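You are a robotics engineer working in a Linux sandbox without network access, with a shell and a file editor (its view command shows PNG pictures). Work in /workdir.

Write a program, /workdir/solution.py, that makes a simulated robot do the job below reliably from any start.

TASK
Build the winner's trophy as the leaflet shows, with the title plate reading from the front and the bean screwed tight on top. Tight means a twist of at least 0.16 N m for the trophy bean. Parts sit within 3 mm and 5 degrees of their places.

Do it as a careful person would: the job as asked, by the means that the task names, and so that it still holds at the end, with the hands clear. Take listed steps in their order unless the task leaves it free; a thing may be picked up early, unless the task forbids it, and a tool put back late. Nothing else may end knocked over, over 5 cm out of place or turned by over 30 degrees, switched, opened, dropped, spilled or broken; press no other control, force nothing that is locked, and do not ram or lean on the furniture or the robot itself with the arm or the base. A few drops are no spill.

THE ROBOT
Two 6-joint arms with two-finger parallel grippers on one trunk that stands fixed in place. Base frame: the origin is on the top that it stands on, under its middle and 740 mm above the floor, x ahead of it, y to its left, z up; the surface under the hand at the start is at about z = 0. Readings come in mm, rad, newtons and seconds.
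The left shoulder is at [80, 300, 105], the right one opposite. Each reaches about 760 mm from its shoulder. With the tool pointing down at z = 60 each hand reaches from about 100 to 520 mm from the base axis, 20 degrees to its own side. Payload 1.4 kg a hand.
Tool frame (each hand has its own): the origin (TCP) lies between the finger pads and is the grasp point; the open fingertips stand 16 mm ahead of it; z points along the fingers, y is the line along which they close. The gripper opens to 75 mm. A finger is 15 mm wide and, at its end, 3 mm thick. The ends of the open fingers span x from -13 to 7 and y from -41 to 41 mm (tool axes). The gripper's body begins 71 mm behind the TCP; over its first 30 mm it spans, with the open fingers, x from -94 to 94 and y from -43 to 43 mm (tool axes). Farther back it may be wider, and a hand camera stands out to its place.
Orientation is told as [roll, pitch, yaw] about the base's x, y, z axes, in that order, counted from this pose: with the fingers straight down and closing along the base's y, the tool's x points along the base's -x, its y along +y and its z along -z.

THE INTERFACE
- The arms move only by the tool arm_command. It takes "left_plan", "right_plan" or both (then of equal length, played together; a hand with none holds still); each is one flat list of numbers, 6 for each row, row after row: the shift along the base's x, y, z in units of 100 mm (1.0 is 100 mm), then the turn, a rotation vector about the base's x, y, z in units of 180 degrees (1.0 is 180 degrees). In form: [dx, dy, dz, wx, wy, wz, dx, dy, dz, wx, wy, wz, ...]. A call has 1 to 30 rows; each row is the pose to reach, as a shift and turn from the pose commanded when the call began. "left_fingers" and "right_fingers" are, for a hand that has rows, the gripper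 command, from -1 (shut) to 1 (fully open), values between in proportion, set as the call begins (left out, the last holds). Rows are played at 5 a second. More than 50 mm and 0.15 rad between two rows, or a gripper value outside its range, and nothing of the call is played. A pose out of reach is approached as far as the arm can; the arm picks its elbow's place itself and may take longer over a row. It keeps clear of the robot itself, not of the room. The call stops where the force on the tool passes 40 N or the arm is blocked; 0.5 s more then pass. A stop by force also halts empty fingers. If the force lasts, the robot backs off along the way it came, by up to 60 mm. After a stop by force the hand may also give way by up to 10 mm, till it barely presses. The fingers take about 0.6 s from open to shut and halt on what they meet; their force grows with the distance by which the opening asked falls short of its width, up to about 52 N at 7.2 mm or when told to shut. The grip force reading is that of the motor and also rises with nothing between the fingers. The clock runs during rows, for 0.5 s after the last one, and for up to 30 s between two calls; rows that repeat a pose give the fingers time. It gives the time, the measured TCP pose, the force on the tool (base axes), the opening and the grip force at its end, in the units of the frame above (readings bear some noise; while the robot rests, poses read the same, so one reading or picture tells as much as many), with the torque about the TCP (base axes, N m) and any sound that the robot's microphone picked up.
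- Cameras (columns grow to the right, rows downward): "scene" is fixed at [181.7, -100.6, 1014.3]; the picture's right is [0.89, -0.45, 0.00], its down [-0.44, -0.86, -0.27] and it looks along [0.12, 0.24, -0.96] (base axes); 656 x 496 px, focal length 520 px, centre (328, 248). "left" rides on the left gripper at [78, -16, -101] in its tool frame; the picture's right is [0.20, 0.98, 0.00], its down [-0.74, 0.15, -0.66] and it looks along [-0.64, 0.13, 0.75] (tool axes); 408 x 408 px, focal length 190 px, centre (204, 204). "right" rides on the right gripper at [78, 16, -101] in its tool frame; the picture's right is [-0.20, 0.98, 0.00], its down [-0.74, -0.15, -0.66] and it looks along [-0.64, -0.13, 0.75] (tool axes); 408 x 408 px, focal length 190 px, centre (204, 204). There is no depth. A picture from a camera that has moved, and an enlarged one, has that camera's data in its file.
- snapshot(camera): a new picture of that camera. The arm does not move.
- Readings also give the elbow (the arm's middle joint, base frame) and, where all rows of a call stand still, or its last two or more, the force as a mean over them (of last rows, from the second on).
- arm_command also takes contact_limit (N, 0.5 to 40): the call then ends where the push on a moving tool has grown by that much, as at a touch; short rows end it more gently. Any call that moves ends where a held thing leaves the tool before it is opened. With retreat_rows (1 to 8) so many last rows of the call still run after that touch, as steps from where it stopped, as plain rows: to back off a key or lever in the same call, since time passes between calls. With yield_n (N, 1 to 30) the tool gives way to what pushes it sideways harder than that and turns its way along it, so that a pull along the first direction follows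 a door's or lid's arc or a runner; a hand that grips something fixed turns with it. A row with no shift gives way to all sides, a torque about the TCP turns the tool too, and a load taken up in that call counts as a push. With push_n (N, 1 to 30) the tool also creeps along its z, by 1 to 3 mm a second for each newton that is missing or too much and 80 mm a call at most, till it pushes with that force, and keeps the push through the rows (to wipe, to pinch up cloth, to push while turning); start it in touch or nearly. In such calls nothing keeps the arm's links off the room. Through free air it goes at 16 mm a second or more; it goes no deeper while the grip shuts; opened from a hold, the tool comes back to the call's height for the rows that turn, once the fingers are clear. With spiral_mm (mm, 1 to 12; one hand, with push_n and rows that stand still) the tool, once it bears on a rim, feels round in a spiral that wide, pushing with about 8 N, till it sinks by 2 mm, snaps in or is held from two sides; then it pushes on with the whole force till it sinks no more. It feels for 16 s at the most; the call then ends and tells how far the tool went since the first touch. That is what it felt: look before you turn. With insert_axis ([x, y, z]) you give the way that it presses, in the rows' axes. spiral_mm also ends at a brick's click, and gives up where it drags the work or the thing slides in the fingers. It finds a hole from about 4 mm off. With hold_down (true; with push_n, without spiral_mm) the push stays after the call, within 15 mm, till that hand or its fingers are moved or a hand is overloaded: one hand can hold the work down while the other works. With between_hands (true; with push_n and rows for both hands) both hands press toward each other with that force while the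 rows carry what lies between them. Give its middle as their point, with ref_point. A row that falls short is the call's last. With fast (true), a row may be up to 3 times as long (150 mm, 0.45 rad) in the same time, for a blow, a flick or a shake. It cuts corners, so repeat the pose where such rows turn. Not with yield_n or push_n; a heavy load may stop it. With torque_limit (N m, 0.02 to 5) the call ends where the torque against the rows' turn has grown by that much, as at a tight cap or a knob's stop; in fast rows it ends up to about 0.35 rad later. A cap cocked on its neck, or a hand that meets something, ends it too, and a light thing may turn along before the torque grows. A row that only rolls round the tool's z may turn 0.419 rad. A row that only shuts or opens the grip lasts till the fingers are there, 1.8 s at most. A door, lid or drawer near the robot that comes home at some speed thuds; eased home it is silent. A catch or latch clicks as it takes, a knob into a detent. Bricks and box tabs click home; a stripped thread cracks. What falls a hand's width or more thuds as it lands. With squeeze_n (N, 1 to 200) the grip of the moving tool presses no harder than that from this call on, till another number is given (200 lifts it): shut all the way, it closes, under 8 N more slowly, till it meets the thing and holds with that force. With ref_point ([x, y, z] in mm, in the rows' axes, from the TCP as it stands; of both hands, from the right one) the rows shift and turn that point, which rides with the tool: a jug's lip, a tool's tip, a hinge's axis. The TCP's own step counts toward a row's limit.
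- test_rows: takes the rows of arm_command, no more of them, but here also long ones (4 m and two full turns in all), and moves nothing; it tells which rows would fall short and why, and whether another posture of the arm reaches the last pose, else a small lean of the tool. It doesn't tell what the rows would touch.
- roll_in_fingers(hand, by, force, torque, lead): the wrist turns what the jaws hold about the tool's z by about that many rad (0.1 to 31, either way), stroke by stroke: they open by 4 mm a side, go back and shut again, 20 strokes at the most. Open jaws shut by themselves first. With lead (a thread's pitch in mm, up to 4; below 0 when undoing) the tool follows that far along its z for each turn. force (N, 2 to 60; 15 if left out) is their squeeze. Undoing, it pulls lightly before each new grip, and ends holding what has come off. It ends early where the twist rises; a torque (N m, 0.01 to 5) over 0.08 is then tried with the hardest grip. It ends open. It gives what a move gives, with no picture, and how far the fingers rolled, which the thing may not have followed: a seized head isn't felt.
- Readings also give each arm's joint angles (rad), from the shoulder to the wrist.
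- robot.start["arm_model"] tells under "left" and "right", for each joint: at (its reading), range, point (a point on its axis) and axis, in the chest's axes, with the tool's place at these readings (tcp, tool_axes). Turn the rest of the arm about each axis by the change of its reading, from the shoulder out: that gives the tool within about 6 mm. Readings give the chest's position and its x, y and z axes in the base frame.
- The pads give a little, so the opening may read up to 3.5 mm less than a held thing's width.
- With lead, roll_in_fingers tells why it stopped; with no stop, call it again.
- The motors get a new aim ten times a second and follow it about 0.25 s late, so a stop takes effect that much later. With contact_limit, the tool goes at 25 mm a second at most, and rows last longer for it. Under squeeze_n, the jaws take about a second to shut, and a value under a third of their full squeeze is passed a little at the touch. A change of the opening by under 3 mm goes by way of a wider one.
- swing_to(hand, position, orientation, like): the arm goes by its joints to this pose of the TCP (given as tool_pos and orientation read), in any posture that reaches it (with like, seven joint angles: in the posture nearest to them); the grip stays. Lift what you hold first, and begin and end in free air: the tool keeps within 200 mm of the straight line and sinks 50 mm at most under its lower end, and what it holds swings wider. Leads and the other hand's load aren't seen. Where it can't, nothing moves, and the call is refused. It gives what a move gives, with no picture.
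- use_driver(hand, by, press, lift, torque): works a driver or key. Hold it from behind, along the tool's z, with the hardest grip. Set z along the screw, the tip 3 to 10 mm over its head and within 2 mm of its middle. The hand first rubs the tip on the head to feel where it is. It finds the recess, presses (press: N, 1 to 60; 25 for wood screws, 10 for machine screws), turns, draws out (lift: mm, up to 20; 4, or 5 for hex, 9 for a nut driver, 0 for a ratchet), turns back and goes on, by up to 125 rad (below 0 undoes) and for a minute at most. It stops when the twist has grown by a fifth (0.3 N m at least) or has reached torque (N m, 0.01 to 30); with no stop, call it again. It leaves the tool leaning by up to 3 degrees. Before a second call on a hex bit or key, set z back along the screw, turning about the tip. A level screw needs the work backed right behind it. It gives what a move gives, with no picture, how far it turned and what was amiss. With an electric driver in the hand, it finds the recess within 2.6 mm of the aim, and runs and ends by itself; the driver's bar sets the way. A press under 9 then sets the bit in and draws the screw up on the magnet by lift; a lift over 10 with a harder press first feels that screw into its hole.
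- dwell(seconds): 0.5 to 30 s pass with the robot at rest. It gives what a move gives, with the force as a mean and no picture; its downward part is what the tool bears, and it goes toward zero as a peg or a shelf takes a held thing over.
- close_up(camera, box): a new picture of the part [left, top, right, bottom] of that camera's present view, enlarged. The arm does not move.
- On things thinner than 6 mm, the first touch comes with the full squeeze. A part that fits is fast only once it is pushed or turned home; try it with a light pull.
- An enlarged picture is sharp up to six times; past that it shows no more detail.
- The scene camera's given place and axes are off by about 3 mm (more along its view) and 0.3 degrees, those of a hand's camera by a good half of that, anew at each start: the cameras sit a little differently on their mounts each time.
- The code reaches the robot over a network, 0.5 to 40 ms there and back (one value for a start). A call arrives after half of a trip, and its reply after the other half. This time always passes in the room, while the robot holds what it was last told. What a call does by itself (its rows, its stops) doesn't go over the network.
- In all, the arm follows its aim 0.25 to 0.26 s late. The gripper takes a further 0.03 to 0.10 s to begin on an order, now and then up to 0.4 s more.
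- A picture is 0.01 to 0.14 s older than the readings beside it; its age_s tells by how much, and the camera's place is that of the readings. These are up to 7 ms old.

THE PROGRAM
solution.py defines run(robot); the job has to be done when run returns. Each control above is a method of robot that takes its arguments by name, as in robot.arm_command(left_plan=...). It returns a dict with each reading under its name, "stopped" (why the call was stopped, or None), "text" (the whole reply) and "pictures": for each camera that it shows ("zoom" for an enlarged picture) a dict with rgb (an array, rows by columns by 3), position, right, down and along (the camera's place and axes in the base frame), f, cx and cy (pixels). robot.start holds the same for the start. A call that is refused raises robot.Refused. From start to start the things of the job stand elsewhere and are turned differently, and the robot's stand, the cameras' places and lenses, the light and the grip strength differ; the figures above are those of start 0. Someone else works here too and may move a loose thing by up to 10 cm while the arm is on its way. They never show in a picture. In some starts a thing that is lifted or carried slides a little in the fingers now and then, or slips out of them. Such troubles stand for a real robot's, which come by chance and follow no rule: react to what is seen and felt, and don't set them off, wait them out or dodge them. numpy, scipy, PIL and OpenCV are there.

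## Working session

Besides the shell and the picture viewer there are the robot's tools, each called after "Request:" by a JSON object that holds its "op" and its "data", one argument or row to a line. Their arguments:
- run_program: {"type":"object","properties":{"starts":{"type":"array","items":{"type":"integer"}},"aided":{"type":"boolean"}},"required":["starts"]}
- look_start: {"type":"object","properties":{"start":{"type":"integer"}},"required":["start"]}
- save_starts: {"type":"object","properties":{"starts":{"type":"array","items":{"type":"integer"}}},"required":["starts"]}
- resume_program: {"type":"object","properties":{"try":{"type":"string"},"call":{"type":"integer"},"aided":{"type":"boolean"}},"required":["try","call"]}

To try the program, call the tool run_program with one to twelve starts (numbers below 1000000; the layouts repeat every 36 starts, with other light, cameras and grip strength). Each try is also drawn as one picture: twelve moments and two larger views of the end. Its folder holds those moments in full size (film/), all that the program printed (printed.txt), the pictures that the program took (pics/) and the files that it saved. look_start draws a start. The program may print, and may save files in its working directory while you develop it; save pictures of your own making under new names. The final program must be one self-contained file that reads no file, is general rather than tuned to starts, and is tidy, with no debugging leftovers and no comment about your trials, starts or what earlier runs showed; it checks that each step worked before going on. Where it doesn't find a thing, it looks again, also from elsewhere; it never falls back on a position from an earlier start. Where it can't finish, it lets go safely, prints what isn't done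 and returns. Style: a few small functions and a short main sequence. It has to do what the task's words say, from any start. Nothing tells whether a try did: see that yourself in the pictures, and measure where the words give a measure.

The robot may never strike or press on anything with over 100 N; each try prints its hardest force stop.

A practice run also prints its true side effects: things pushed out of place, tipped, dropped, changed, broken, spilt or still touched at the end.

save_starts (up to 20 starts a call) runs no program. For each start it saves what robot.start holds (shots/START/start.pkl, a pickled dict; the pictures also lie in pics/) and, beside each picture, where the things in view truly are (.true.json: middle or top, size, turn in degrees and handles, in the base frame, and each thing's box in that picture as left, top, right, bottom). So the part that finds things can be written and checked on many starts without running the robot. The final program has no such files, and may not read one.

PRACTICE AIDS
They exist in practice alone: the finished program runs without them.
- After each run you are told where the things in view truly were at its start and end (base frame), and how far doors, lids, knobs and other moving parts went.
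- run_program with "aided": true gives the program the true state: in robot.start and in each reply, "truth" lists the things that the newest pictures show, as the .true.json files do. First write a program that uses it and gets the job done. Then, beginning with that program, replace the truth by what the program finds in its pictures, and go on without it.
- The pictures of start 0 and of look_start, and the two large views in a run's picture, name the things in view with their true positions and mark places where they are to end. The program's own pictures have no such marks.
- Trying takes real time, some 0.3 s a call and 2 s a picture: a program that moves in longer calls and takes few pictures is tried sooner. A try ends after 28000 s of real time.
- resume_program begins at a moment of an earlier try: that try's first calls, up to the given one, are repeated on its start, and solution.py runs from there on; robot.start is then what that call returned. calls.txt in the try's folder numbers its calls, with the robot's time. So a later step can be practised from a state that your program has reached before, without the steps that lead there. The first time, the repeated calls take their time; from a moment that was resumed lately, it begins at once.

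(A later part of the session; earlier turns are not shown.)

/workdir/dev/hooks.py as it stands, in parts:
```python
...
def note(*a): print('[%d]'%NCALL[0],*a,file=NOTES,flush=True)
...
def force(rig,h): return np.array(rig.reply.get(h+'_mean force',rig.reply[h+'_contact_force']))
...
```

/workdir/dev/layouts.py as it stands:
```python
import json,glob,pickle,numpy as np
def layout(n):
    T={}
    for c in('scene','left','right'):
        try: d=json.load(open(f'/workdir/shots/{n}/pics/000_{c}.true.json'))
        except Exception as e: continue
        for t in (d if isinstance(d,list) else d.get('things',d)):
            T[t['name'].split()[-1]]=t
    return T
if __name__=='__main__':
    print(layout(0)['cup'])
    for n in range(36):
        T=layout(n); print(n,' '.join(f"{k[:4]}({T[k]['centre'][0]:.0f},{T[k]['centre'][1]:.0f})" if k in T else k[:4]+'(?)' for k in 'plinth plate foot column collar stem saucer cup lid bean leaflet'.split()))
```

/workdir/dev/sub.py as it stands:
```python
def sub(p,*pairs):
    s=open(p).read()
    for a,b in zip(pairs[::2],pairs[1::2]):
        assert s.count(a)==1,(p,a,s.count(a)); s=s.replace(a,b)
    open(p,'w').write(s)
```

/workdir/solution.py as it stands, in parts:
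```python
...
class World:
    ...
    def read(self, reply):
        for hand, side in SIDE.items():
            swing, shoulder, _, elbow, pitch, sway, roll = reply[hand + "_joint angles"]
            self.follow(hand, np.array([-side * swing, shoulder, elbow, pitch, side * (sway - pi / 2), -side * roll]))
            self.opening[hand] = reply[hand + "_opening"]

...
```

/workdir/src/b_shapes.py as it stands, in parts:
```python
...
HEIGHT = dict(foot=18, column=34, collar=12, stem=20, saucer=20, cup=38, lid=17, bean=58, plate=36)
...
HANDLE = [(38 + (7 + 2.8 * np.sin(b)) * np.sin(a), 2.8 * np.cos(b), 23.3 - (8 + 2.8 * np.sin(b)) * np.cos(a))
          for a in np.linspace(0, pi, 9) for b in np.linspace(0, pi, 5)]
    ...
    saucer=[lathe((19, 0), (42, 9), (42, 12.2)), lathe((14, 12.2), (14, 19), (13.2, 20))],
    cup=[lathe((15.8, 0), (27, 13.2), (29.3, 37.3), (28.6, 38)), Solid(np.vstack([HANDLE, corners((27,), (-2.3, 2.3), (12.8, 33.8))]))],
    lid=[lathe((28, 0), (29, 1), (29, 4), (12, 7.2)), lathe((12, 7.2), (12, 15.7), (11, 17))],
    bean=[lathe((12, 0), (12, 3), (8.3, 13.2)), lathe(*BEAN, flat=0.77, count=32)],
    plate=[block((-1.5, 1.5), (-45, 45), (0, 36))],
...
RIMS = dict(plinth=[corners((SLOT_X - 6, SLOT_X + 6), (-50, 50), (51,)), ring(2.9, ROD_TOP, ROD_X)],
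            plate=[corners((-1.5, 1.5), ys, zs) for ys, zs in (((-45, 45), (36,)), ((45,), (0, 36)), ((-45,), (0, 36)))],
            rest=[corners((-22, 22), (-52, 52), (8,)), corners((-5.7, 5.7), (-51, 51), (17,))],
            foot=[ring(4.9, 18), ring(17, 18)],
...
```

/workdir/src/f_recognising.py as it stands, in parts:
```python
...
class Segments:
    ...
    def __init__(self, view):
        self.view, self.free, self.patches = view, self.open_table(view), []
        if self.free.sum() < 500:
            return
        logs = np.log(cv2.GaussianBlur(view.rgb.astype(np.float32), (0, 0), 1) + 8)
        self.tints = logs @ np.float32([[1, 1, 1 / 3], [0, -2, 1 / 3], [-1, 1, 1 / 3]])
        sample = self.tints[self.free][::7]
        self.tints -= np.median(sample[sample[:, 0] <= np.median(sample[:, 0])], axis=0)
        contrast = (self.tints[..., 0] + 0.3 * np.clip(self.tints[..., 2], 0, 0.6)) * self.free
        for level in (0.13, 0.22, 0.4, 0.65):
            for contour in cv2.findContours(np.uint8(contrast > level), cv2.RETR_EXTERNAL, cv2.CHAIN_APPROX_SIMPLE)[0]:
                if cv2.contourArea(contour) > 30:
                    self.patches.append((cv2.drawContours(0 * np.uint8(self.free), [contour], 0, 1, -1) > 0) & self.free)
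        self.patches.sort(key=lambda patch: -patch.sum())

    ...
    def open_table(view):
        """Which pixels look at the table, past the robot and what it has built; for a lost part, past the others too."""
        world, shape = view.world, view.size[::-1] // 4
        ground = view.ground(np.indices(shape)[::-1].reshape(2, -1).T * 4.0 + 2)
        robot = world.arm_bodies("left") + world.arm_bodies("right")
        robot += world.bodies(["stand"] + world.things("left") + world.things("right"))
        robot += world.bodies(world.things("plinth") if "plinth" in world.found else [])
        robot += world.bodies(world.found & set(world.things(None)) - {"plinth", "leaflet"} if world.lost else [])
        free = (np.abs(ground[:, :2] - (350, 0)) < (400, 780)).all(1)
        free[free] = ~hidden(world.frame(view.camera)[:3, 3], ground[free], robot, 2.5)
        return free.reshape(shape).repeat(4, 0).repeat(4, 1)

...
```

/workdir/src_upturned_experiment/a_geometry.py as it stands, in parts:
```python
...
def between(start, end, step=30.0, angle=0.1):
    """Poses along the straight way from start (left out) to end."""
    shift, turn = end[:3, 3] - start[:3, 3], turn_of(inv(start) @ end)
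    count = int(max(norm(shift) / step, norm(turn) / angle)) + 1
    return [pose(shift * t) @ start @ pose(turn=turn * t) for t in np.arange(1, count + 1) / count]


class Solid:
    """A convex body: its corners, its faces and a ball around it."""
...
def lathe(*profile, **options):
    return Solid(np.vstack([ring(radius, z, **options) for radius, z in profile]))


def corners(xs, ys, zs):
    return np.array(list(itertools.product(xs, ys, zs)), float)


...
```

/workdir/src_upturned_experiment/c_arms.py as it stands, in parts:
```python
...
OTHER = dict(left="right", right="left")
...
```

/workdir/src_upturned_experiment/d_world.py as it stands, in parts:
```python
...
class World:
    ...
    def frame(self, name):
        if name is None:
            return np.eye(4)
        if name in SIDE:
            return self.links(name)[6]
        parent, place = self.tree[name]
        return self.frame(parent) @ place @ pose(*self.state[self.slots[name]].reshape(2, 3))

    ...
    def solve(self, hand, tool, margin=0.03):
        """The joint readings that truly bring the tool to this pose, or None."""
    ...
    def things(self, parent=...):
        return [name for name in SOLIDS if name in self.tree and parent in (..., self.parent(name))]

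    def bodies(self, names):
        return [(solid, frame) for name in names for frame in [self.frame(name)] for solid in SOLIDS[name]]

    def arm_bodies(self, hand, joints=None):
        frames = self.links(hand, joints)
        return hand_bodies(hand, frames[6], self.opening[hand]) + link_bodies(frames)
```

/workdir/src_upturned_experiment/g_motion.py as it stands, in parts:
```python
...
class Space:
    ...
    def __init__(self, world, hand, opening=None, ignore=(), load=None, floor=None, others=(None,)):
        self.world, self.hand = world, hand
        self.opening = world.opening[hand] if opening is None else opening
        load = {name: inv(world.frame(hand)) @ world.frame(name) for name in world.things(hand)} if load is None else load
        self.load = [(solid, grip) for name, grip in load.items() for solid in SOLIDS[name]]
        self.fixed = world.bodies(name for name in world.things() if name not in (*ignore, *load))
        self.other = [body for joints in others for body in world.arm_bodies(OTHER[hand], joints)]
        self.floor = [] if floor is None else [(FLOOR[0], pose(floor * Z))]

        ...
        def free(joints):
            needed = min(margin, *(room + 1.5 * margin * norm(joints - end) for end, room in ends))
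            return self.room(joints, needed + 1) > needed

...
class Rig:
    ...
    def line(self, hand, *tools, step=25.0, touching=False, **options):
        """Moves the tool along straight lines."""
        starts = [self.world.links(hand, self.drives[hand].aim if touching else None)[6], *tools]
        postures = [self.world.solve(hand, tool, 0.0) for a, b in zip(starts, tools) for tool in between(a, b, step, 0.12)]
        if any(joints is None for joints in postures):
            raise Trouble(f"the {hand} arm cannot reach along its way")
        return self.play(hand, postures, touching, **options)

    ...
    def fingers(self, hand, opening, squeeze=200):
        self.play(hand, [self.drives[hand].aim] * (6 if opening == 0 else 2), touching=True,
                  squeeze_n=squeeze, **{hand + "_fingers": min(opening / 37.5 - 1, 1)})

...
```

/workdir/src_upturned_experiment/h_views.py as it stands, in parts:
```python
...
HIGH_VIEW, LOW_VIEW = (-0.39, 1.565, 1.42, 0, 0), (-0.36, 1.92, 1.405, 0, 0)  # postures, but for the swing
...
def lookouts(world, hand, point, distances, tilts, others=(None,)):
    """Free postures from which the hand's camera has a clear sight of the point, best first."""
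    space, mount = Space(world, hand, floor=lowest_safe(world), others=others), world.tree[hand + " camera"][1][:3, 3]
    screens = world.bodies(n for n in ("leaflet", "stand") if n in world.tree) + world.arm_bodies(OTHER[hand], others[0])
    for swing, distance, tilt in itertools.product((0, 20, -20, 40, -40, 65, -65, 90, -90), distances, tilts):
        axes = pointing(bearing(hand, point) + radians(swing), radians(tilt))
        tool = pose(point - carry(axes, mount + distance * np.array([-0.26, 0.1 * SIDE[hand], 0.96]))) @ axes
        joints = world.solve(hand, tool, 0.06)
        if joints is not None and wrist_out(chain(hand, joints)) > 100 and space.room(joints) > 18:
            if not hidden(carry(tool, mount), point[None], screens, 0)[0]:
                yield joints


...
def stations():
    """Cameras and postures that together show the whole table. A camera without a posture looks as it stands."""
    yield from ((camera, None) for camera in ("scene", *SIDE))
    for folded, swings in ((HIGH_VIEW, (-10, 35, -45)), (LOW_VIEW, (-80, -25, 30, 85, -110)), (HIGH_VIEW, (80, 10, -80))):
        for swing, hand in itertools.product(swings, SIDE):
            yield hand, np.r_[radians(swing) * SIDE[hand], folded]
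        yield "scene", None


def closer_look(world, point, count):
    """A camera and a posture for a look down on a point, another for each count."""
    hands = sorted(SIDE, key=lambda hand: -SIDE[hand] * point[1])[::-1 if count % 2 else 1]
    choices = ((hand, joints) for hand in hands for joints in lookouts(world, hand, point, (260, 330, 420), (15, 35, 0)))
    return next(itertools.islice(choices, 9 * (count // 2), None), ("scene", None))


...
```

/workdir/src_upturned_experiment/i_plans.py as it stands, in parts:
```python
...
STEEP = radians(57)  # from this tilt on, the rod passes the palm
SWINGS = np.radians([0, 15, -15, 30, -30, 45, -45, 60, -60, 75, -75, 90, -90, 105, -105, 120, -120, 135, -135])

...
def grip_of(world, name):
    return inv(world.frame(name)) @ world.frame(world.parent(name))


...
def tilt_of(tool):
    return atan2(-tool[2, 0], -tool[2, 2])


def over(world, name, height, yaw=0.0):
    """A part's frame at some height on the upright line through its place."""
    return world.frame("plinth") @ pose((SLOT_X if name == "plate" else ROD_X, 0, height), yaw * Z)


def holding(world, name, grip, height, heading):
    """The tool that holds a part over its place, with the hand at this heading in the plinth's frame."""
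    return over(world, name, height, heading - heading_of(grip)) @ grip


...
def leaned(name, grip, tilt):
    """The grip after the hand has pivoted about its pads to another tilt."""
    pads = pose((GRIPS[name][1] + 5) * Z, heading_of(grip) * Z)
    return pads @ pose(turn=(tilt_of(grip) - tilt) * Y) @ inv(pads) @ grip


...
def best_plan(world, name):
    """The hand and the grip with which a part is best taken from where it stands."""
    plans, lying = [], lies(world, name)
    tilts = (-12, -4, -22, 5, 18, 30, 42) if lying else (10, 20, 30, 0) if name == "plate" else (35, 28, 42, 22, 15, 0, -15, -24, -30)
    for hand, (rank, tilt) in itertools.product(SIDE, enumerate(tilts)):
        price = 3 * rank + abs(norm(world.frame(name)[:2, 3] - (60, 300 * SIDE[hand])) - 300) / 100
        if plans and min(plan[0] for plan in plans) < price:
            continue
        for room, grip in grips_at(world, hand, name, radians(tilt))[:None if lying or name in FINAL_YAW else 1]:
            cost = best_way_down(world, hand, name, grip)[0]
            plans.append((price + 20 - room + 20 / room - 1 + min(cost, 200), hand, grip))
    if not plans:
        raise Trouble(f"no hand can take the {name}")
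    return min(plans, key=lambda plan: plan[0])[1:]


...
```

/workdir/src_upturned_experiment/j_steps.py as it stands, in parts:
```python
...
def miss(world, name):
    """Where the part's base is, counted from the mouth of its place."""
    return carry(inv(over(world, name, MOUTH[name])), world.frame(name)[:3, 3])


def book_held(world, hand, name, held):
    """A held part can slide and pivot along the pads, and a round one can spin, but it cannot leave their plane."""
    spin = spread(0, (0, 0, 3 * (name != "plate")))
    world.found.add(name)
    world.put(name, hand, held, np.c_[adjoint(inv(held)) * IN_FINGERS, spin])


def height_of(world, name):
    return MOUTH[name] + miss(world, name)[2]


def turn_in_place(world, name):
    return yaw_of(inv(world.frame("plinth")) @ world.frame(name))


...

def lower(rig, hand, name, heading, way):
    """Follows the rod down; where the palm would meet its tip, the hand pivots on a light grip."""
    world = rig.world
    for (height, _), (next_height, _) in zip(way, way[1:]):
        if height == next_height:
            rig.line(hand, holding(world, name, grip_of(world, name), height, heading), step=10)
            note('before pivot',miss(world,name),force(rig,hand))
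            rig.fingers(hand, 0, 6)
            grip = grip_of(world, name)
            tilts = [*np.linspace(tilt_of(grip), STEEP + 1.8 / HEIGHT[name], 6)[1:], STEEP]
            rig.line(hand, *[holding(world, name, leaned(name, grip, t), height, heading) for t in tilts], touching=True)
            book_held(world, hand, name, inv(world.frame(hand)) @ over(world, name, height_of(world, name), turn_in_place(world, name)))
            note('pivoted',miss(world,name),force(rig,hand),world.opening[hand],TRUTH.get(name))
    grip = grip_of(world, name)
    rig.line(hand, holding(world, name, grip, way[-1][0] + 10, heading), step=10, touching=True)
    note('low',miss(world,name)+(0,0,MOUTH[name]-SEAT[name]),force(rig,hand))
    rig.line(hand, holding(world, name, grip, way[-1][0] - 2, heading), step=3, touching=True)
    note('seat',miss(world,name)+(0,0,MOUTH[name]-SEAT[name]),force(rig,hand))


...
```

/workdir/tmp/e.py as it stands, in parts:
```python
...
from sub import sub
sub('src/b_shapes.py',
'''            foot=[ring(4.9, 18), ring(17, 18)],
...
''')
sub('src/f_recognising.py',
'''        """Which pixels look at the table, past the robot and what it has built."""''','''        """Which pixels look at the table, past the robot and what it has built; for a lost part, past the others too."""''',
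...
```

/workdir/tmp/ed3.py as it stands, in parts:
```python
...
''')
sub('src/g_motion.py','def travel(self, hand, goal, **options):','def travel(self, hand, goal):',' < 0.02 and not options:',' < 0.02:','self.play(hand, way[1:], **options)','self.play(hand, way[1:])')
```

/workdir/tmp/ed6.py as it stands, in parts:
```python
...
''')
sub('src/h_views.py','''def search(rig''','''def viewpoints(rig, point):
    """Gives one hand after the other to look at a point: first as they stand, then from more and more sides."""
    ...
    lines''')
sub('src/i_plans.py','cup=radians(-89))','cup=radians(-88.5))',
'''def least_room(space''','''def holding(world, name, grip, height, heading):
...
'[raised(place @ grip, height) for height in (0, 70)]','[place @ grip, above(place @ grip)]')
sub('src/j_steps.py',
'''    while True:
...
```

```bash
cd /workdir && python - <<'E'
import sys; sys.path.insert(0,'dev')
from sub import sub
sub('src/b_shapes.py',
'''    cup=[lathe((15.8, 0), (27, 13.2), (29.3, 37.3), (28.6, 38)), Solid(np.vstack([HANDLE, corners((27,), (-2.3, 2.3), (12.8, 33.8))]))],
''','''    cup=[lathe((15.8, 0), (27, 13.2), (29.3, 37.3), (28.6, 38)),
         Solid(np.vstack([HANDLE, corners((27,), (-2.3, 2.3), (12.8, 33.8))]))],
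''',
'''            plate=[corners((-1.5, 1.5), ys, zs) for ys, zs in (((-45, 45), (36,)), ((45,), (0, 36)), ((-45,), (0, 36)))],
''','''            plate=[corners((-1.5, 1.5), (-45, 45), (36,)), *(corners((-1.5, 1.5), (y,), (0, 36)) for y in (45, -45))],
''')
sub('src/f_recognising.py',
'''                    self.patches.append((cv2.drawContours(0 * np.uint8(self.free), [contour], 0, 1, -1) > 0) & self.free)
''','''                    filled = cv2.drawContours(np.zeros(self.free.shape, np.uint8), [contour], 0, 1, -1)
                    self.patches.append((filled > 0) & self.free)
''',
'''"""Which pixels look at the table, past the robot and what it has built; for a lost part, past the others too."""''',
'''"""Which pixels see the table, past the robot and what it has built; for a lost part, past the others too."""''')
sub('src/g_motion.py',
'''        load = {name: inv(world.frame(hand)) @ world.frame(name) for name in world.things(hand)} if load is None else load
''','''        if load is None:
            load = {name: inv(world.frame(hand)) @ world.frame(name) for name in world.things(hand)}
''',
'''        postures = [self.world.solve(hand, tool, 0.0) for a, b in zip(starts, tools) for tool in between(a, b, step, 0.12)]
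''','''        way = [tool for a, b in zip(starts, tools) for tool in between(a, b, step, 0.12)]
        postures = [self.world.solve(hand, tool, 0.0) for tool in way]
''')
sub('src/h_views.py',
'''    screens = world.bodies(n for n in ("leaflet", "stand") if n in world.tree) + world.arm_bodies(OTHER[hand], others[0])
''','''    screens = world.bodies(name for name in ("leaflet", "stand") if name in world.tree)
    screens += world.arm_bodies(OTHER[hand], others[0])
''',
'''    for folded, swings in ((HIGH_VIEW, (-10, 35, -45)), (LOW_VIEW, (-80, -25, 30, 85, -110)), (HIGH_VIEW, (80, 10, -80))):
''','''    for folded, swings in ((HIGH_VIEW, (-10, 35, -45)), (LOW_VIEW, (-80, -25, 30, 85, -110)),
                           (HIGH_VIEW, (80, 10, -80))):
''',
'''    choices = ((hand, joints) for hand in hands for joints in lookouts(world, hand, point, (260, 330, 420), (15, 35, 0)))
''','''    choices = ((hand, joints) for hand in hands
               for joints in lookouts(world, hand, point, (260, 330, 420), (15, 35, 0)))
''')
sub('src/i_plans.py',
'''    tilts = (-12, -4, -22, 5, 18, 30, 42) if lying else (10, 20, 30, 0) if name == "plate" else (35, 28, 42, 22, 15, 0, -15, -24, -30)
''','''    tilts = TILTS["plate" if name == "plate" else "lying" if lying else "standing"]
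''',
'''SWINGS = np.radians(''','''TILTS = dict(standing=(35, 28, 42, 22, 15, 0, -15, -24, -30), lying=(-12, -4, -22, 5, 18, 30, 42),
             plate=(10, 20, 30, 0))  # degrees, the best first
SWINGS = np.radians(''')
sub('src/j_steps.py',
'''def lower(rig, hand, name, heading, way):
    """Follows the rod down; where the palm would meet its tip, the hand pivots on a light grip."""
''','''def pivot(rig, hand, name, heading, height):
    """Tilts the hand on a light grip while the rod keeps the part upright."""
    world = rig.world
    rig.line(hand, holding(world, name, grip_of(world, name), height, heading), step=10)
    note('before pivot',miss(world,name),force(rig,hand))
    rig.fingers(hand, 0, 6)
    grip = grip_of(world, name)
    tilts = [*np.linspace(tilt_of(grip), STEEP + 1.8 / HEIGHT[name], 6)[1:], STEEP]
    rig.line(hand, *[holding(world, name, leaned(name, grip, tilt), height, heading) for tilt in tilts], touching=True)
    on_rod = over(world, name, height_of(world, name), turn_in_place(world, name))
    book_held(world, hand, name, inv(world.frame(hand)) @ on_rod)
    note('pivoted',miss(world,name),force(rig,hand),world.opening[hand],TRUTH.get(name))


def lower(rig, hand, name, heading, way):
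    """Follows the rod down; where the palm would meet its tip, the hand pivots."""
''',
'''            rig.line(hand, holding(world, name, grip_of(world, name), height, heading), step=10)
            note('before pivot',miss(world,name),force(rig,hand))
            rig.fingers(hand, 0, 6)
            grip = grip_of(world, name)
            tilts = [*np.linspace(tilt_of(grip), STEEP + 1.8 / HEIGHT[name], 6)[1:], STEEP]
            rig.line(hand, *[holding(world, name, leaned(name, grip, t), height, heading) for t in tilts], touching=True)
            book_held(world, hand, name, inv(world.frame(hand)) @ over(world, name, height_of(world, name), turn_in_place(world, name)))
            note('pivoted',miss(world,name),force(rig,hand),world.opening[hand],TRUTH.get(name))
''','''            pivot(rig, hand, name, heading, height)
''')
E
python dev/final.py; cat dev/dry.py | head -60; (dev/dryall.sh > tmp/dryall.txt 2>&1 &) ; sleep 1
```

```text
BIG fit 51
BIG route 39
word open 5
1886 lines
"""kinematic dry run of solution.py's steps: python dev/dry.py N [N ...]"""
import sys,pickle,time,os,glob,traceback; sys.path.insert(0,'/workdir/dev')
import numpy as np
from layouts import layout
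np.set_printoptions(precision=2,suppress=True,linewidth=170)
G={}; exec(compile(open('/workdir/dev/lib.py').read(),'/workdir/dev/lib.py','exec'),G); globals().update({k:v for k,v in G.items() if not k.startswith('__')})
VERB=os.environ.get('V'); EV=[]
G.update(note=lambda *a: print(*a) if VERB else None,force=lambda *a:0,TRUTH={},brief=lambda n:'',print=lambda *a: EV.append('P:'+str(a[0])),DEBUG=False)
def fit(view,name,needed=.6):
    return .9 if len(outline(view,name)[0])>=12 else 0.
G['fit']=fit
G['handle_votes']=lambda v: 10.*(np.arange(360)==round(G['turn_in_place'](v.world,'cup')*57.296)%360)
class Dry:
    class Refused(Exception): pass
    def __init__(s,n):
        s.start=pickle.load(open(f'/workdir/shots/{n}/start.pkl','rb')); s.r={k:v for k,v in s.start.items() if k!='pictures'}; s.t=0; s.pics=0; s.turn=0; s.calls=0; s.worst=(99,)
    def arm_command(s,**k):
        h='left' if 'left_plan' in k else 'right'; rig=s.rig; w=rig.world; rows=np.reshape(k[h+'_plan'],(-1,6)); assert len(rows)<=30; s.t+=len(rows)*.2+.5; s.calls+=1
        old=s.r[h+'_joint angles']; q=rig.drives[h].aim+rig.drives[h].lead*BACKLASH; d=SIDE[h]; s.r[h+'_joint angles']=[-d*q[0],q[1],0,q[2],q[3],d*q[4]+pi/2,-d*q[5]]
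        if h+'_fingers' in k:
            o=(k[h+'_fingers']+1)*37.5
            if o==0:
                n=min((n for n in GRIPS if n in w.tree),key=lambda n:norm(carry(w.frame(n),(0,0,GRIPS[n][1]+8))-w.frame(h)[:3,3])); o=width_in(n,inv(w.frame(n))@w.frame(h))-1
            s.r[h+'_opening']=o
        s.r['stopped']=None
        if 'torque_limit' in k:
            s.turn+=1
            if s.turn>1: s.r['stopped']='torque'; s.r[h+'_joint angles']=old
        return dict(s.r)
    def test_rows(s,**k): return {}
    def snapshot(s,camera): s.pics+=1; return dict(pictures={camera:s.start['pictures'][camera]})
    def close_up(s,camera,box):
        p=s.start['pictures'][camera]; k=p['rgb'].shape[1]/(box[2]-box[0]); s.pics+=1
        return dict(pictures={'zoom':dict(p,f=p['f']*k,cx=(p['cx']-box[0])*k,cy=(p['cy']-box[1])*k)})
def put_truth(w,T,sp=spread((1,1,.1),(.1,.1,1))):
    for n,t in T.items():
        yaw=radians(t['yaw']+(90 if n in('plinth','plate','rest','leaflet') else 0)); F=pose([*t['centre'][:2],8 if n=='plate' else 0],yaw*Z)
        w.put(n,None,F@pose(-10*X) if n=='cup' else F,sp); w.found.add(n)
    if 'rest' in T: w.put('plate','rest',pose(8*Z),spread((.3,.7,.2),(.1,1,.2)))
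CUR=['']
def logged(fn,text):
    f=G[fn]
    def g(*a,**k):
        t=text(*a,**k)
        if t: EV.append(t)
        return f(*a,**k)
    G[fn]=g
logged('put_down',lambda rig,h,n:'relay:'+n); logged('best_stroke',lambda w,a:'cupturn%.0f'%(a*57.3))
logged('lower',lambda rig,h,n,yaw,way:way[-1][0]-SEAT[n]>12 and 'high:%s/%.0f'%(n,way[-1][0]-SEAT[n]))
_p=Rig.play
def play(s,hand,way,*a,**k):
    w=s.world
    if not k.get('touching') and not a and sys._getframe(1).f_code.co_name=='travel':
        sp=Space(w,hand,floor=0); m=min(sp.room(j) for x,y in zip([w.joints[hand],*way],way) for j in in_steps(hand,x,y))
        if m<6:
            j=min((j for x,y in zip([w.joints[hand],*way],way) for j in in_steps(hand,x,y)),key=sp.room); fr=w.links(hand,j); hb=hand_bodies(hand,fr[6],sp.opening); L=link_bodies(fr)
            c={n:clearance(hb+L[1:],w.bodies([n])) for n in w.things() if w.parent(n)!=hand}; c['self']=clearance(hb,L[:2])-7; c['other']=clearance(hb+L[1:],sp.other)-14
            EV.append('tight:%s/%.0f(%s,%s,start %.0f end %.0f)'%(CUR[0],m,min(c,key=c.get),sys._getframe(2).f_code.co_name,sp.room(w.joints[hand]),sp.room(way[-1])))
    return _p(s,hand,way,*a,**k)
Rig.play=play
```

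```bash
cd /workdir && sleep 560; cat tmp/dryall.txt | cut -c1-200; pgrep -f dry.py | wc -l
```

```text
4
```

```bash
cd /workdir; pgrep -f dry.py | wc -l; cat tmp/dryall.txt | cut -c1-200; echo ---; cat tmp/d0.txt tmp/d1.txt | sort -n | cut -c1-160
```

```text
0
0 sim 436s calls 225 pics 88 cpu 43s cupturn-90
1 sim 375s calls 191 pics 75 cpu 37s FAIL:foot:unknown@
2 sim 416s calls 224 pics 90 cpu 43s cupturn146 cupturn20
3 sim 459s calls 234 pics 90 cpu 55s cupturn-150 cupturn-36
4 sim 406s calls 213 pics 84 cpu 37s 
5 sim 414s calls 213 pics 84 cpu 43s 
6 sim 472s calls 234 pics 90 cpu 53s high:foot/24 cupturn100 cupturn8
7 sim 412s calls 212 pics 84 cpu 34s 
8 sim 331s calls 172 pics 73 cpu 31s FAIL:bean:unknown@
9 sim 411s calls 210 pics 83 cpu 46s 
10 sim 427s calls 215 pics 84 cpu 42s 
11 sim 404s calls 211 pics 84 cpu 48s high:foot/66 high:column/48 high:collar/14
12 sim 415s calls 212 pics 84 cpu 41s 
13 sim 422s calls 215 pics 85 cpu 31s 
14 sim 418s calls 222 pics 88 cpu 31s tight:lid/6(self,approach,start 40 end 6) relay:lid
15 sim 407s calls 213 pics 84 cpu 25s 
16 sim 406s calls 211 pics 84 cpu 22s 
17 sim 424s calls 214 pics 84 cpu 21s 
18 sim 412s calls 212 pics 84 cpu 22s 
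19 sim 458s calls 231 pics 90 cpu 30s cupturn170 cupturn44
20 sim 432s calls 224 pics 85 cpu 35s cupturn113
21 sim 393s calls 209 pics 84 cpu 41s 
22 sim 429s calls 218 pics 84 cpu 43s tight:foot/6(self,approach,start 40 end 6) relay:foot FAIL:stem:unknown@ relay:bean
23 sim 429s calls 227 pics 89 cpu 39s relay:foot
24 sim 407s calls 212 pics 84 cpu 32s 
25 sim 440s calls 225 pics 87 cpu 36s cupturn117
26 sim 441s calls 224 pics 87 cpu 39s cupturn-103
27 sim 459s calls 234 pics 90 cpu 44s cupturn137 cupturn17
28 sim 426s calls 215 pics 84 cpu 34s 
29 sim 446s calls 228 pics 89 cpu 34s relay:bean
30 sim 469s calls 232 pics 90 cpu 74s high:foot/24 cupturn71 cupturn7
31 sim 437s calls 227 pics 89 cpu 36s tight:saucer/4(self,approach,start 40 end 4) relay:saucer tight:saucer/5(self,approach,start 4 end 27)
32 sim 401s calls 211 pics 84 cpu 37s 
33 sim 471s calls 244 pics 94 cpu 53s relay:foot cupturn-169 cupturn-43
34 sim 413s calls 213 pics 84 cpu 35s 
35 sim 451s calls 228 pics 78 cpu 63s relay:foot
---
0 sim 436s calls 225 pics 88 cpu 43s cupturn-90
1 sim 375s calls 191 pics 75 cpu 37s FAIL:foot:unknown@
2 sim 416s calls 224 pics 90 cpu 43s cupturn146 cupturn20
3 sim 459s calls 234 pics 90 cpu 55s cupturn-150 cupturn-36
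4 sim 406s calls 213 pics 84 cpu 37s 
5 sim 414s calls 213 pics 84 cpu 43s 
6 sim 472s calls 234 pics 90 cpu 53s high:foot/24 cupturn100 cupturn8
7 sim 412s calls 212 pics 84 cpu 34s 
8 sim 331s calls 172 pics 73 cpu 31s FAIL:bean:unknown@
9 sim 411s calls 210 pics 83 cpu 46s 
10 sim 427s calls 215 pics 84 cpu 42s 
11 sim 404s calls 211 pics 84 cpu 48s high:foot/66 high:column/48 high:collar/14
12 sim 415s calls 212 pics 84 cpu 41s 
13 sim 422s calls 215 pics 85 cpu 31s 
14 sim 418s calls 222 pics 88 cpu 31s tight:lid/6(self,approach,start 40 end 6) relay:lid
15 sim 407s calls 213 pics 84 cpu 25s 
16 sim 406s calls 211 pics 84 cpu 22s 
17 sim 424s calls 214 pics 84 cpu 21s 
18 sim 412s calls 212 pics 84 cpu 22s 
19 sim 458s calls 231 pics 90 cpu 30s cupturn170 cupturn44
20 sim 432s calls 224 pics 85 cpu 35s cupturn113
21 sim 393s calls 209 pics 84 cpu 41s 
22 sim 429s calls 218 pics 84 cpu 43s tight:foot/6(self,approach,start 40 end 6) relay:foot FAIL:stem:unknown@ relay:bean
23 sim 429s calls 227 pics 89 cpu 39s relay:foot
24 sim 407s calls 212 pics 84 cpu 32s 
25 sim 440s calls 225 pics 87 cpu 36s cupturn117
26 sim 441s calls 224 pics 87 cpu 39s cupturn-103
27 sim 459s calls 234 pics 90 cpu 44s cupturn137 cupturn17
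28 sim 426s calls 215 pics 84 cpu 34s 
29 sim 446s calls 228 pics 89 cpu 34s relay:bean
30 sim 469s calls 232 pics 90 cpu 74s high:foot/24 cupturn71 cupturn7
31 sim 437s calls 227 pics 89 cpu 36s tight:saucer/4(self,approach,start 40 end 4) relay:saucer tight:saucer/5(self,approach,start 4 end 27)
32 sim 401s calls 211 pics 84 cpu 37s 
33 sim 471s calls 244 pics 94 cpu 53s relay:foot cupturn-169 cupturn-43
34 sim 413s calls 213 pics 84 cpu 35s 
35 sim 451s calls 228 pics 78 cpu 63s relay:foot
```

```bash
cd /workdir && grep -n "unknown" dev/dry.py | cut -c1-220; rm -rf src_bak5; cp -r src src_bak5; python dev/final.py; python -c "import ast;ast.parse(open('solution.py').read());import solution;print('ok')"; cp solution.py tmp/final_v1.py
```

```text
72:            if name not in w.tree: raise Trouble('unknown')
BIG fit 51
BIG route 39
word open 5
1886 lines
ok
```

Request:
{"op": "run_program", "data": {
  "starts": [164,165,166,167,168,169,170,171,172,173,174,175],
  "aided": false
}}

```text
start 164: the program ran to its end; ended at 740 s after 465 calls; force stops 0; side effects: none; picture: runs/039_start164/film.png
truly, at the start (base frame, mm): title plate middle [280.0, -18.0, 26.0], turned -82.0 degrees; trophy foot middle [281.0, -419.0, 9.0], turned -125.0 degrees; trophy column middle [356.0, 9.0, 17.0], turned 91.0 degrees; trophy collar middle [427.0, -568.0, 6.0], turned 105.0 degrees; trophy stem middle [120.0, 108.0, 10.0], turned -55.0 degrees; trophy saucer middle [475.0, -41.0, 10.0], turned 71.0 degrees; trophy cup middle [359.0, 148.0, 19.0], turned 168.0 degrees; trophy lid middle [448.0, -285.0, 9.0], turned -70.0 degrees; trophy bean middle [268.0, -254.0, 29.0], turned 35.0 degrees; trophy plinth middle [290.0, -150.0, 105.0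], turned -90.0 degrees; leaflet middle [660.0, -162.0, 133.0], turned -91.0 degrees; plate rest middle [280.0, -18.0, 9.0], turned -82.0 degrees
truly, at the end (base frame, mm): title plate middle [240.0, -151.0, 60.0], turned -90.0 degrees; trophy foot middle [302.0, -150.0, 51.0], turned -100.0 degrees; trophy column middle [303.0, -150.0, 77.0], turned 89.0 degrees; trophy saucer middle [303.0, -150.0, 136.0], turned 40.0 degrees; trophy cup middle [302.0, -161.0, 165.0], turned -90.0 degrees; trophy lid middle [302.0, -150.0, 192.0], turned -56.0 degrees; trophy bean middle [302.0, -150.0, 230.0], turned 25.0 degrees
The trophy is built and the bean is tight.

start 165: the program ran to its end; ended at 723 s after 449 calls; force stops 0; side effects: none; picture: runs/039_start165/film.png
truly, at the start (base frame, mm): title plate middle [295.0, 147.0, 26.0], turned -105.0 degrees; trophy foot middle [280.0, -497.0, 9.0], turned -167.0 degrees; trophy column middle [415.0, -92.0, 17.0], turned 145.0 degrees; trophy collar middle [322.0, -411.0, 6.0], turned 13.0 degrees; trophy stem middle [312.0, 299.0, 10.0], turned 156.0 degrees; trophy saucer middle [478.0, 18.0, 10.0], turned 61.0 degrees; trophy cup middle [126.0, 113.0, 19.0], turned -92.0 degrees; trophy lid middle [135.0, -146.0, 9.0], turned 57.0 degrees; trophy bean middle [408.0, -314.0, 29.0], turned 157.0 degrees; plate rest middle [295.0, 147.0, 9.0], turned -105.0 degrees; trophy plinth middle [290.0, -50.0, 105.0], turned -90.0 degrees; leaflet middle [656.0, -79.0, 133.0], turned -88.0 degrees
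truly, at the end (base frame, mm): title plate middle [241.0, -50.0, 60.0], turned -90.0 degrees; trophy foot middle [303.0, -49.0, 51.0], turned -35.0 degrees; trophy collar middle [303.0, -50.0, 100.0], turned 91.0 degrees; trophy stem middle [303.0, -50.0, 116.0], turned 76.0 degrees; trophy saucer middle [303.0, -51.0, 136.0], turned 39.0 degrees; trophy cup middle [303.0, -61.0, 165.0], turned -88.0 degrees; trophy lid middle [303.0, -50.0, 192.0], turned -37.0 degrees; trophy bean middle [302.0, -50.0, 230.0], turned -125.0 degrees
Trouble with the stem: the stem is not where it was
The trophy is built and the bean is tight.

start 166: the program ran to its end; ended at 825 s after 511 calls; force stops 0; side effects: none; picture: runs/039_start166/film.png
truly, at the start (base frame, mm): title plate middle [405.0, 350.0, 26.0], turned -76.0 degrees; trophy foot middle [174.0, -331.0, 9.0], turned 55.0 degrees; trophy column middle [405.0, 229.0, 17.0], turned 43.0 degrees; trophy collar middle [510.0, 177.0, 6.0], turned -82.0 degrees; trophy saucer middle [458.0, -106.0, 10.0], turned -17.0 degrees; trophy cup middle [271.0, 297.0, 19.0], turned 10.0 degrees; trophy lid middle [59.0, -170.0, 9.0], turned 149.0 degrees; trophy bean middle [399.0, -289.0, 29.0], turned 75.0 degrees; plate rest middle [405.0, 350.0, 9.0], turned -76.0 degrees; trophy plinth middle [290.0, 150.0, 105.0], turned -90.0 degrees; leaflet middle [662.0, 96.0, 133.0], turned -91.0 degrees
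truly, at the end (base frame, mm): title plate middle [240.0, 151.0, 60.0], turned -90.0 degrees; trophy foot middle [303.0, 149.0, 51.0], turned -107.0 degrees; trophy column middle [303.0, 150.0, 77.0], turned 92.0 degrees; trophy stem middle [303.0, 149.0, 116.0], turned -32.0 degrees; trophy saucer middle [303.0, 150.0, 136.0], turned -2.0 degrees; trophy cup middle [303.0, 139.0, 165.0], turned -89.0 degrees; trophy lid middle [302.0, 150.0, 192.0], turned -137.0 degrees; trophy bean middle [302.0, 150.0, 230.0], turned 72.0 degrees; plate rest middle [404.0, 350.0, 9.0], turned -76.0 degrees
The trophy is built and the bean is tight.

start 167: the program ran to its end; ended at 973 s after 676 calls; force stops 0; side effects: none; picture: runs/039_start167/film.png
truly, at the start (base frame, mm): title plate middle [336.0, 277.0, 26.0], turned -69.0 degrees; trophy foot middle [372.0, -321.0, 9.0], turned -15.0 degrees; trophy column middle [340.0, 171.0, 17.0], turned 146.0 degrees; trophy collar middle [279.0, -317.0, 6.0], turned 131.0 degrees; trophy stem middle [491.0, 425.0, 10.0], turned -172.0 degrees; trophy saucer middle [438.0, -72.0, 10.0], turned -54.0 degrees; trophy cup middle [120.0, 99.0, 19.0], turned -149.0 degrees; trophy lid middle [132.0, -34.0, 9.0], turned 175.0 degrees; trophy bean middle [295.0, -131.0, 29.0], turned 16.0 degrees; plate rest middle [336.0, 277.0, 9.0], turned -69.0 degrees; trophy plinth middle [290.0, 50.0, 105.0], turned -90.0 degrees; leaflet middle [643.0, 153.0, 133.0], turned -83.0 degrees
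truly, at the end (base frame, mm): title plate middle [240.0, 50.0, 60.0], turned -90.0 degrees; trophy foot middle [302.0, 49.0, 51.0], turned 70.0 degrees; trophy column middle [303.0, 50.0, 77.0], turned -173.0 degrees; trophy collar middle [302.0, 51.0, 100.0], turned 143.0 degrees; trophy stem middle [303.0, 49.0, 116.0], turned 134.0 degrees; trophy saucer middle [302.0, 50.0, 136.0], turned -62.0 degrees; trophy cup middle [303.0, 40.0, 164.0], turned -90.0 degrees; trophy lid middle [302.0, 49.0, 192.0], turned 153.0 degrees; trophy bean middle [302.0, 50.0, 229.0], turned -68.0 degrees; plate rest middle [336.0, 276.0, 9.0], turned -69.0 degrees
The trophy is built and the bean is tight.

start 168: the program ran to its end; ended at 926 s after 578 calls; force stops 0; side effects: none; picture: runs/039_start168/film.png
truly, at the start (base frame, mm): title plate middle [322.0, 157.0, 26.0], turned -74.0 degrees; trophy foot middle [439.0, -240.0, 9.0], turned -92.0 degrees; trophy column middle [243.0, 222.0, 17.0], turned -10.0 degrees; trophy collar middle [448.0, 88.0, 6.0], turned -136.0 degrees; trophy stem middle [171.0, 192.0, 10.0], turned -86.0 degrees; trophy saucer middle [127.0, -39.0, 10.0], turned 168.0 degrees; trophy cup middle [137.0, 74.0, 19.0], turned -153.0 degrees; trophy lid middle [224.0, -148.0, 9.0], turned 3.0 degrees; trophy bean middle [274.0, -223.0, 29.0], turned 114.0 degrees; plate rest middle [322.0, 157.0, 9.0], turned -74.0 degrees; trophy plinth middle [290.0, 0.0, 105.0], turned -90.0 degrees; leaflet middle [637.0, -62.0, 133.0], turned -84.0 degrees
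truly, at the end (base frame, mm): title plate middle [240.0, 1.0, 60.0], turned -90.0 degrees; trophy foot middle [303.0, 0.0, 51.0], turned -20.0 degrees; trophy collar middle [303.0, 0.0, 100.0], turned -155.0 degrees; trophy saucer middle [303.0, 0.0, 136.0], turned 143.0 degrees; trophy cup middle [302.0, -11.0, 164.0], turned -91.0 degrees; trophy lid middle [302.0, 0.0, 192.0], turned -36.0 degrees; trophy bean middle [302.0, 0.0, 229.0], turned 104.0 degrees
The trophy is built and the bean is tight.

start 169: the program ran to its end; ended at 755 s after 447 calls; force stops 0; side effects: none; picture: runs/039_start169/film.png
truly, at the start (base frame, mm): title plate middle [297.0, 294.0, 26.0], turned -81.0 degrees; trophy foot middle [254.0, -200.0, 9.0], turned 174.0 degrees; trophy column middle [203.0, 202.0, 17.0], turned 162.0 degrees; trophy collar middle [346.0, -107.0, 6.0], turned -95.0 degrees; trophy stem middle [357.0, 146.0, 10.0], turned 139.0 degrees; trophy saucer middle [141.0, -117.0, 10.0], turned -67.0 degrees; trophy cup middle [205.0, 419.0, 19.0], turned 178.0 degrees; trophy lid middle [170.0, -413.0, 9.0], turned -94.0 degrees; trophy bean middle [329.0, -307.0, 29.0], turned 59.0 degrees; plate rest middle [297.0, 294.0, 9.0], turned -81.0 degrees; leaflet middle [539.0, 176.0, 133.0], turned -81.0 degrees; trophy plinth middle [290.0, 50.0, 105.0], turned -90.0 degrees
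truly, at the end (base frame, mm): title plate middle [240.0, 50.0, 60.0], turned -90.0 degrees; trophy foot middle [302.0, 49.0, 51.0], turned -116.0 degrees; trophy column middle [302.0, 49.0, 77.0], turned 105.0 degrees; trophy collar middle [302.0, 50.0, 100.0], turned -79.0 degrees; trophy stem middle [302.0, 50.0, 116.0], turned 96.0 degrees; trophy saucer middle [301.0, 50.0, 136.0], turned -119.0 degrees; trophy cup middle [302.0, 41.0, 165.0], turned -88.0 degrees; trophy lid middle [302.0, 51.0, 192.0], turned 81.0 degrees; trophy bean middle [302.0, 50.0, 230.0], turned 46.0 degrees; plate rest middle [296.0, 294.0, 9.0], turned -81.0 degrees
Trouble with the stem: the stem is not where it was
The trophy is built and the bean is tight.

start 170: the program ran to its end; ended at 812 s after 489 calls; force stops 0; side effects: none; picture: runs/039_start170/film.png
truly, at the start (base frame, mm): title plate middle [254.0, -20.0, 26.0], turned -83.0 degrees; trophy foot middle [462.0, -246.0, 9.0], turned -123.0 degrees; trophy column middle [84.0, -147.0, 17.0], turned 7.0 degrees; trophy collar middle [373.0, -285.0, 6.0], turned 172.0 degrees; trophy stem middle [112.0, 10.0, 10.0], turned -76.0 degrees; trophy saucer middle [142.0, -431.0, 10.0], turned 73.0 degrees; trophy cup middle [412.0, 133.0, 19.0], turned 33.0 degrees; trophy lid middle [314.0, -420.0, 9.0], turned 84.0 degrees; trophy bean middle [233.0, -281.0, 29.0], turned -56.0 degrees; trophy plinth middle [290.0, -150.0, 105.0], turned -90.0 degrees; leaflet middle [636.0, -153.0, 133.0], turned -94.0 degrees; plate rest middle [254.0, -20.0, 9.0], turned -83.0 degrees
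truly, at the end (base frame, mm): title plate middle [240.0, -150.0, 60.0], turned -90.0 degrees; trophy foot middle [302.0, -150.0, 51.0], turned -142.0 degrees; trophy column middle [302.0, -149.0, 77.0], turned 53.0 degrees; trophy collar middle [303.0, -150.0, 100.0], turned 167.0 degrees; trophy stem middle [302.0, -149.0, 116.0], turned -149.0 degrees; trophy saucer middle [303.0, -149.0, 136.0], turned -123.0 degrees; trophy cup middle [303.0, -160.0, 165.0], turned -89.0 degrees; trophy lid middle [303.0, -150.0, 192.0], turned 139.0 degrees; trophy bean middle [302.0, -150.0, 230.0], turned -118.0 degrees
The trophy is built and the bean is tight.

start 171: the program ran to its end; ended at 744 s after 446 calls; force stops 0; side effects: none; picture: runs/039_start171/film.png
truly, at the start (base frame, mm): title plate middle [295.0, 100.0, 26.0], turned -104.0 degrees; trophy foot middle [257.0, -327.0, 9.0], turned 44.0 degrees; trophy column middle [420.0, -168.0, 17.0], turned 153.0 degrees; trophy collar middle [336.0, -182.0, 6.0], turned 130.0 degrees; trophy stem middle [452.0, 372.0, 10.0], turned 27.0 degrees; trophy saucer middle [95.0, -106.0, 10.0], turned 33.0 degrees; trophy cup middle [116.0, 16.0, 19.0], turned 112.0 degrees; trophy lid middle [417.0, -433.0, 9.0], turned 156.0 degrees; trophy bean middle [528.0, -430.0, 29.0], turned -79.0 degrees; plate rest middle [295.0, 100.0, 9.0], turned -104.0 degrees; leaflet middle [586.0, -124.0, 133.0], turned -92.0 degrees; trophy plinth middle [290.0, -50.0, 105.0], turned -90.0 degrees
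truly, at the end (base frame, mm): title plate middle [240.0, -51.0, 60.0], turned -90.0 degrees; trophy foot middle [302.0, -49.0, 51.0], turned -169.0 degrees; trophy column middle [303.0, -50.0, 77.0], turned 160.0 degrees; trophy collar middle [303.0, -49.0, 100.0], turned 151.0 degrees; trophy stem middle [303.0, -50.0, 116.0], turned -41.0 degrees; trophy saucer middle [302.0, -49.0, 136.0], turned 46.0 degrees; trophy cup middle [303.0, -60.0, 165.0], turned -89.0 degrees; trophy lid middle [303.0, -49.0, 192.0], turned -135.0 degrees; trophy bean middle [302.0, -50.0, 230.0], turned -39.0 degrees
Trouble with the column: the column is not where it was
The trophy is built and the bean is tight.

start 172: the program ran to its end; ended at 780 s after 486 calls; force stops 0; side effects: none; picture: runs/039_start172/film.png
truly, at the start (base frame, mm): title plate middle [305.0, 136.0, 26.0], turned -92.0 degrees; trophy foot middle [254.0, -420.0, 9.0], turned -21.0 degrees; trophy column middle [465.0, 46.0, 17.0], turned -124.0 degrees; trophy collar middle [423.0, -218.0, 6.0], turned -66.0 degrees; trophy stem middle [386.0, 353.0, 10.0], turned 150.0 degrees; trophy saucer middle [153.0, -174.0, 10.0], turned 158.0 degrees; trophy cup middle [222.0, 249.0, 19.0], turned 21.0 degrees; trophy lid middle [498.0, -315.0, 9.0], turned 109.0 degrees; trophy bean middle [458.0, -434.0, 29.0], turned 63.0 degrees; plate rest middle [305.0, 136.0, 9.0], turned -92.0 degrees; trophy plinth middle [290.0, -50.0, 105.0], turned -90.0 degrees; leaflet middle [657.0, -47.0, 133.0], turned -90.0 degrees
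truly, at the end (base frame, mm): title plate middle [240.0, -50.0, 60.0], turned -90.0 degrees; trophy foot middle [303.0, -49.0, 51.0], turned 53.0 degrees; trophy column middle [302.0, -51.0, 77.0], turned -134.0 degrees; trophy collar middle [303.0, -50.0, 100.0], turned -29.0 degrees; trophy stem middle [302.0, -51.0, 116.0], turned 87.0 degrees; trophy saucer middle [301.0, -50.0, 136.0], turned -179.0 degrees; trophy cup middle [302.0, -61.0, 165.0], turned -88.0 degrees; trophy lid middle [302.0, -49.0, 192.0], turned 157.0 degrees; trophy bean middle [302.0, -50.0, 230.0], turned 62.0 degrees
Trouble with the column: the column is not where it was
The trophy is built and the bean is tight.

start 173: the program ran to its end; ended at 759 s after 450 calls; force stops 0; side effects: none; picture: runs/039_start173/film.png
truly, at the start (base frame, mm): title plate middle [419.0, 374.0, 26.0], turned -110.0 degrees; trophy foot middle [147.0, -156.0, 9.0], turned -37.0 degrees; trophy column middle [166.0, -19.0, 17.0], turned 86.0 degrees; trophy collar middle [294.0, -145.0, 6.0], turned 65.0 degrees; trophy stem middle [358.0, 263.0, 10.0], turned 97.0 degrees; trophy saucer middle [309.0, -40.0, 10.0], turned 20.0 degrees; trophy cup middle [254.0, 498.0, 19.0], turned -45.0 degrees; trophy lid middle [459.0, -15.0, 9.0], turned 93.0 degrees; trophy bean middle [257.0, -295.0, 29.0], turned -126.0 degrees; plate rest middle [419.0, 374.0, 9.0], turned -110.0 degrees; trophy plinth middle [290.0, 150.0, 105.0], turned -90.0 degrees; leaflet middle [621.0, 114.0, 133.0], turned -86.0 degrees
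truly, at the end (base frame, mm): title plate middle [240.0, 151.0, 60.0], turned -90.0 degrees; trophy foot middle [303.0, 149.0, 51.0], turned 43.0 degrees; trophy stem middle [302.0, 149.0, 116.0], turned 76.0 degrees; trophy saucer middle [303.0, 149.0, 136.0], turned 27.0 degrees; trophy cup middle [303.0, 140.0, 165.0], turned -88.0 degrees; trophy lid middle [303.0, 150.0, 192.0], turned 86.0 degrees; trophy bean middle [302.0, 150.0, 230.0], turned -179.0 degrees; plate rest middle [416.0, 375.0, 9.0], turned -109.0 degrees
The trophy is built and the bean is tight.

start 174: the program ran to its end; ended at 841 s after 472 calls; force stops 0; side effects: none; picture: runs/039_start174/film.png
truly, at the start (base frame, mm): title plate middle [312.0, 440.0, 26.0], turned -84.0 degrees; trophy foot middle [140.0, -62.0, 9.0], turned 26.0 degrees; trophy column middle [235.0, 553.0, 17.0], turned -116.0 degrees; trophy collar middle [409.0, 228.0, 6.0], turned -178.0 degrees; trophy stem middle [251.0, 393.0, 10.0], turned 97.0 degrees; trophy saucer middle [101.0, 159.0, 10.0], turned 82.0 degrees; trophy cup middle [380.0, 621.0, 19.0], turned -101.0 degrees; trophy lid middle [335.0, -4.0, 9.0], turned -155.0 degrees; trophy bean middle [271.0, -226.0, 29.0], turned -4.0 degrees; plate rest middle [312.0, 440.0, 9.0], turned -84.0 degrees; trophy plinth middle [291.0, 250.0, 105.0], turned -89.0 degrees
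truly, at the end (base frame, mm): title plate middle [241.0, 249.0, 60.0], turned -89.0 degrees; trophy foot middle [303.0, 249.0, 51.0], turned 124.0 degrees; trophy column middle [304.0, 249.0, 77.0], turned -161.0 degrees; trophy saucer middle [303.0, 249.0, 136.0], turned 80.0 degrees; trophy cup middle [302.0, 240.0, 165.0], turned -90.0 degrees; trophy lid middle [303.0, 249.0, 192.0], turned -119.0 degrees; trophy bean middle [303.0, 250.0, 230.0], turned 27.0 degrees; plate rest middle [309.0, 439.0, 9.0], turned -84.0 degrees; trophy plinth middle [291.0, 250.0, 105.0], turned -89.0 degrees
The trophy is built and the bean is tight.

start 175: the program ran to its end; ended at 245 s after 352 calls; force stops 0; side effects: none; picture: runs/039_start175/film.png
truly, at the start (base frame, mm): title plate middle [300.0, 309.0, 26.0], turned -93.0 degrees; trophy foot middle [113.0, -136.0, 9.0], turned -166.0 degrees; trophy column middle [216.0, 476.0, 17.0], turned -55.0 degrees; trophy collar middle [434.0, -360.0, 6.0], turned -150.0 degrees; trophy stem middle [421.0, 132.0, 10.0], turned -99.0 degrees; trophy saucer middle [168.0, -283.0, 10.0], turned 99.0 degrees; trophy cup middle [435.0, 214.0, 19.0], turned -82.0 degrees; trophy lid middle [351.0, -141.0, 9.0], turned 90.0 degrees; trophy bean middle [365.0, -258.0, 29.0], turned 20.0 degrees; plate rest middle [300.0, 309.0, 9.0], turned -93.0 degrees; trophy plinth middle [290.0, 50.0, 105.0], turned -90.0 degrees; leaflet middle [637.0, 9.0, 133.0], turned -90.0 degrees
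truly, at the end (base frame, mm): title plate middle [300.0, 309.0, 26.0], turned -93.0 degrees; trophy foot middle [113.0, -136.0, 9.0], turned -166.0 degrees; trophy collar middle [434.0, -360.0, 6.0], turned -150.0 degrees; trophy stem middle [421.0, 132.0, 10.0], turned -99.0 degrees; trophy saucer middle [168.0, -283.0, 10.0], turned 99.0 degrees; trophy cup middle [435.0, 214.0, 19.0], turned -82.0 degrees; trophy lid middle [351.0, -141.0, 9.0], turned 90.0 degrees; trophy bean middle [365.0, -258.0, 29.0], turned 20.0 degrees; plate rest middle [300.0, 309.0, 9.0], turned -93.0 degrees
Not done: plate, foot, column, collar, stem, saucer, cup, lid, bean (not found: saucer)
```

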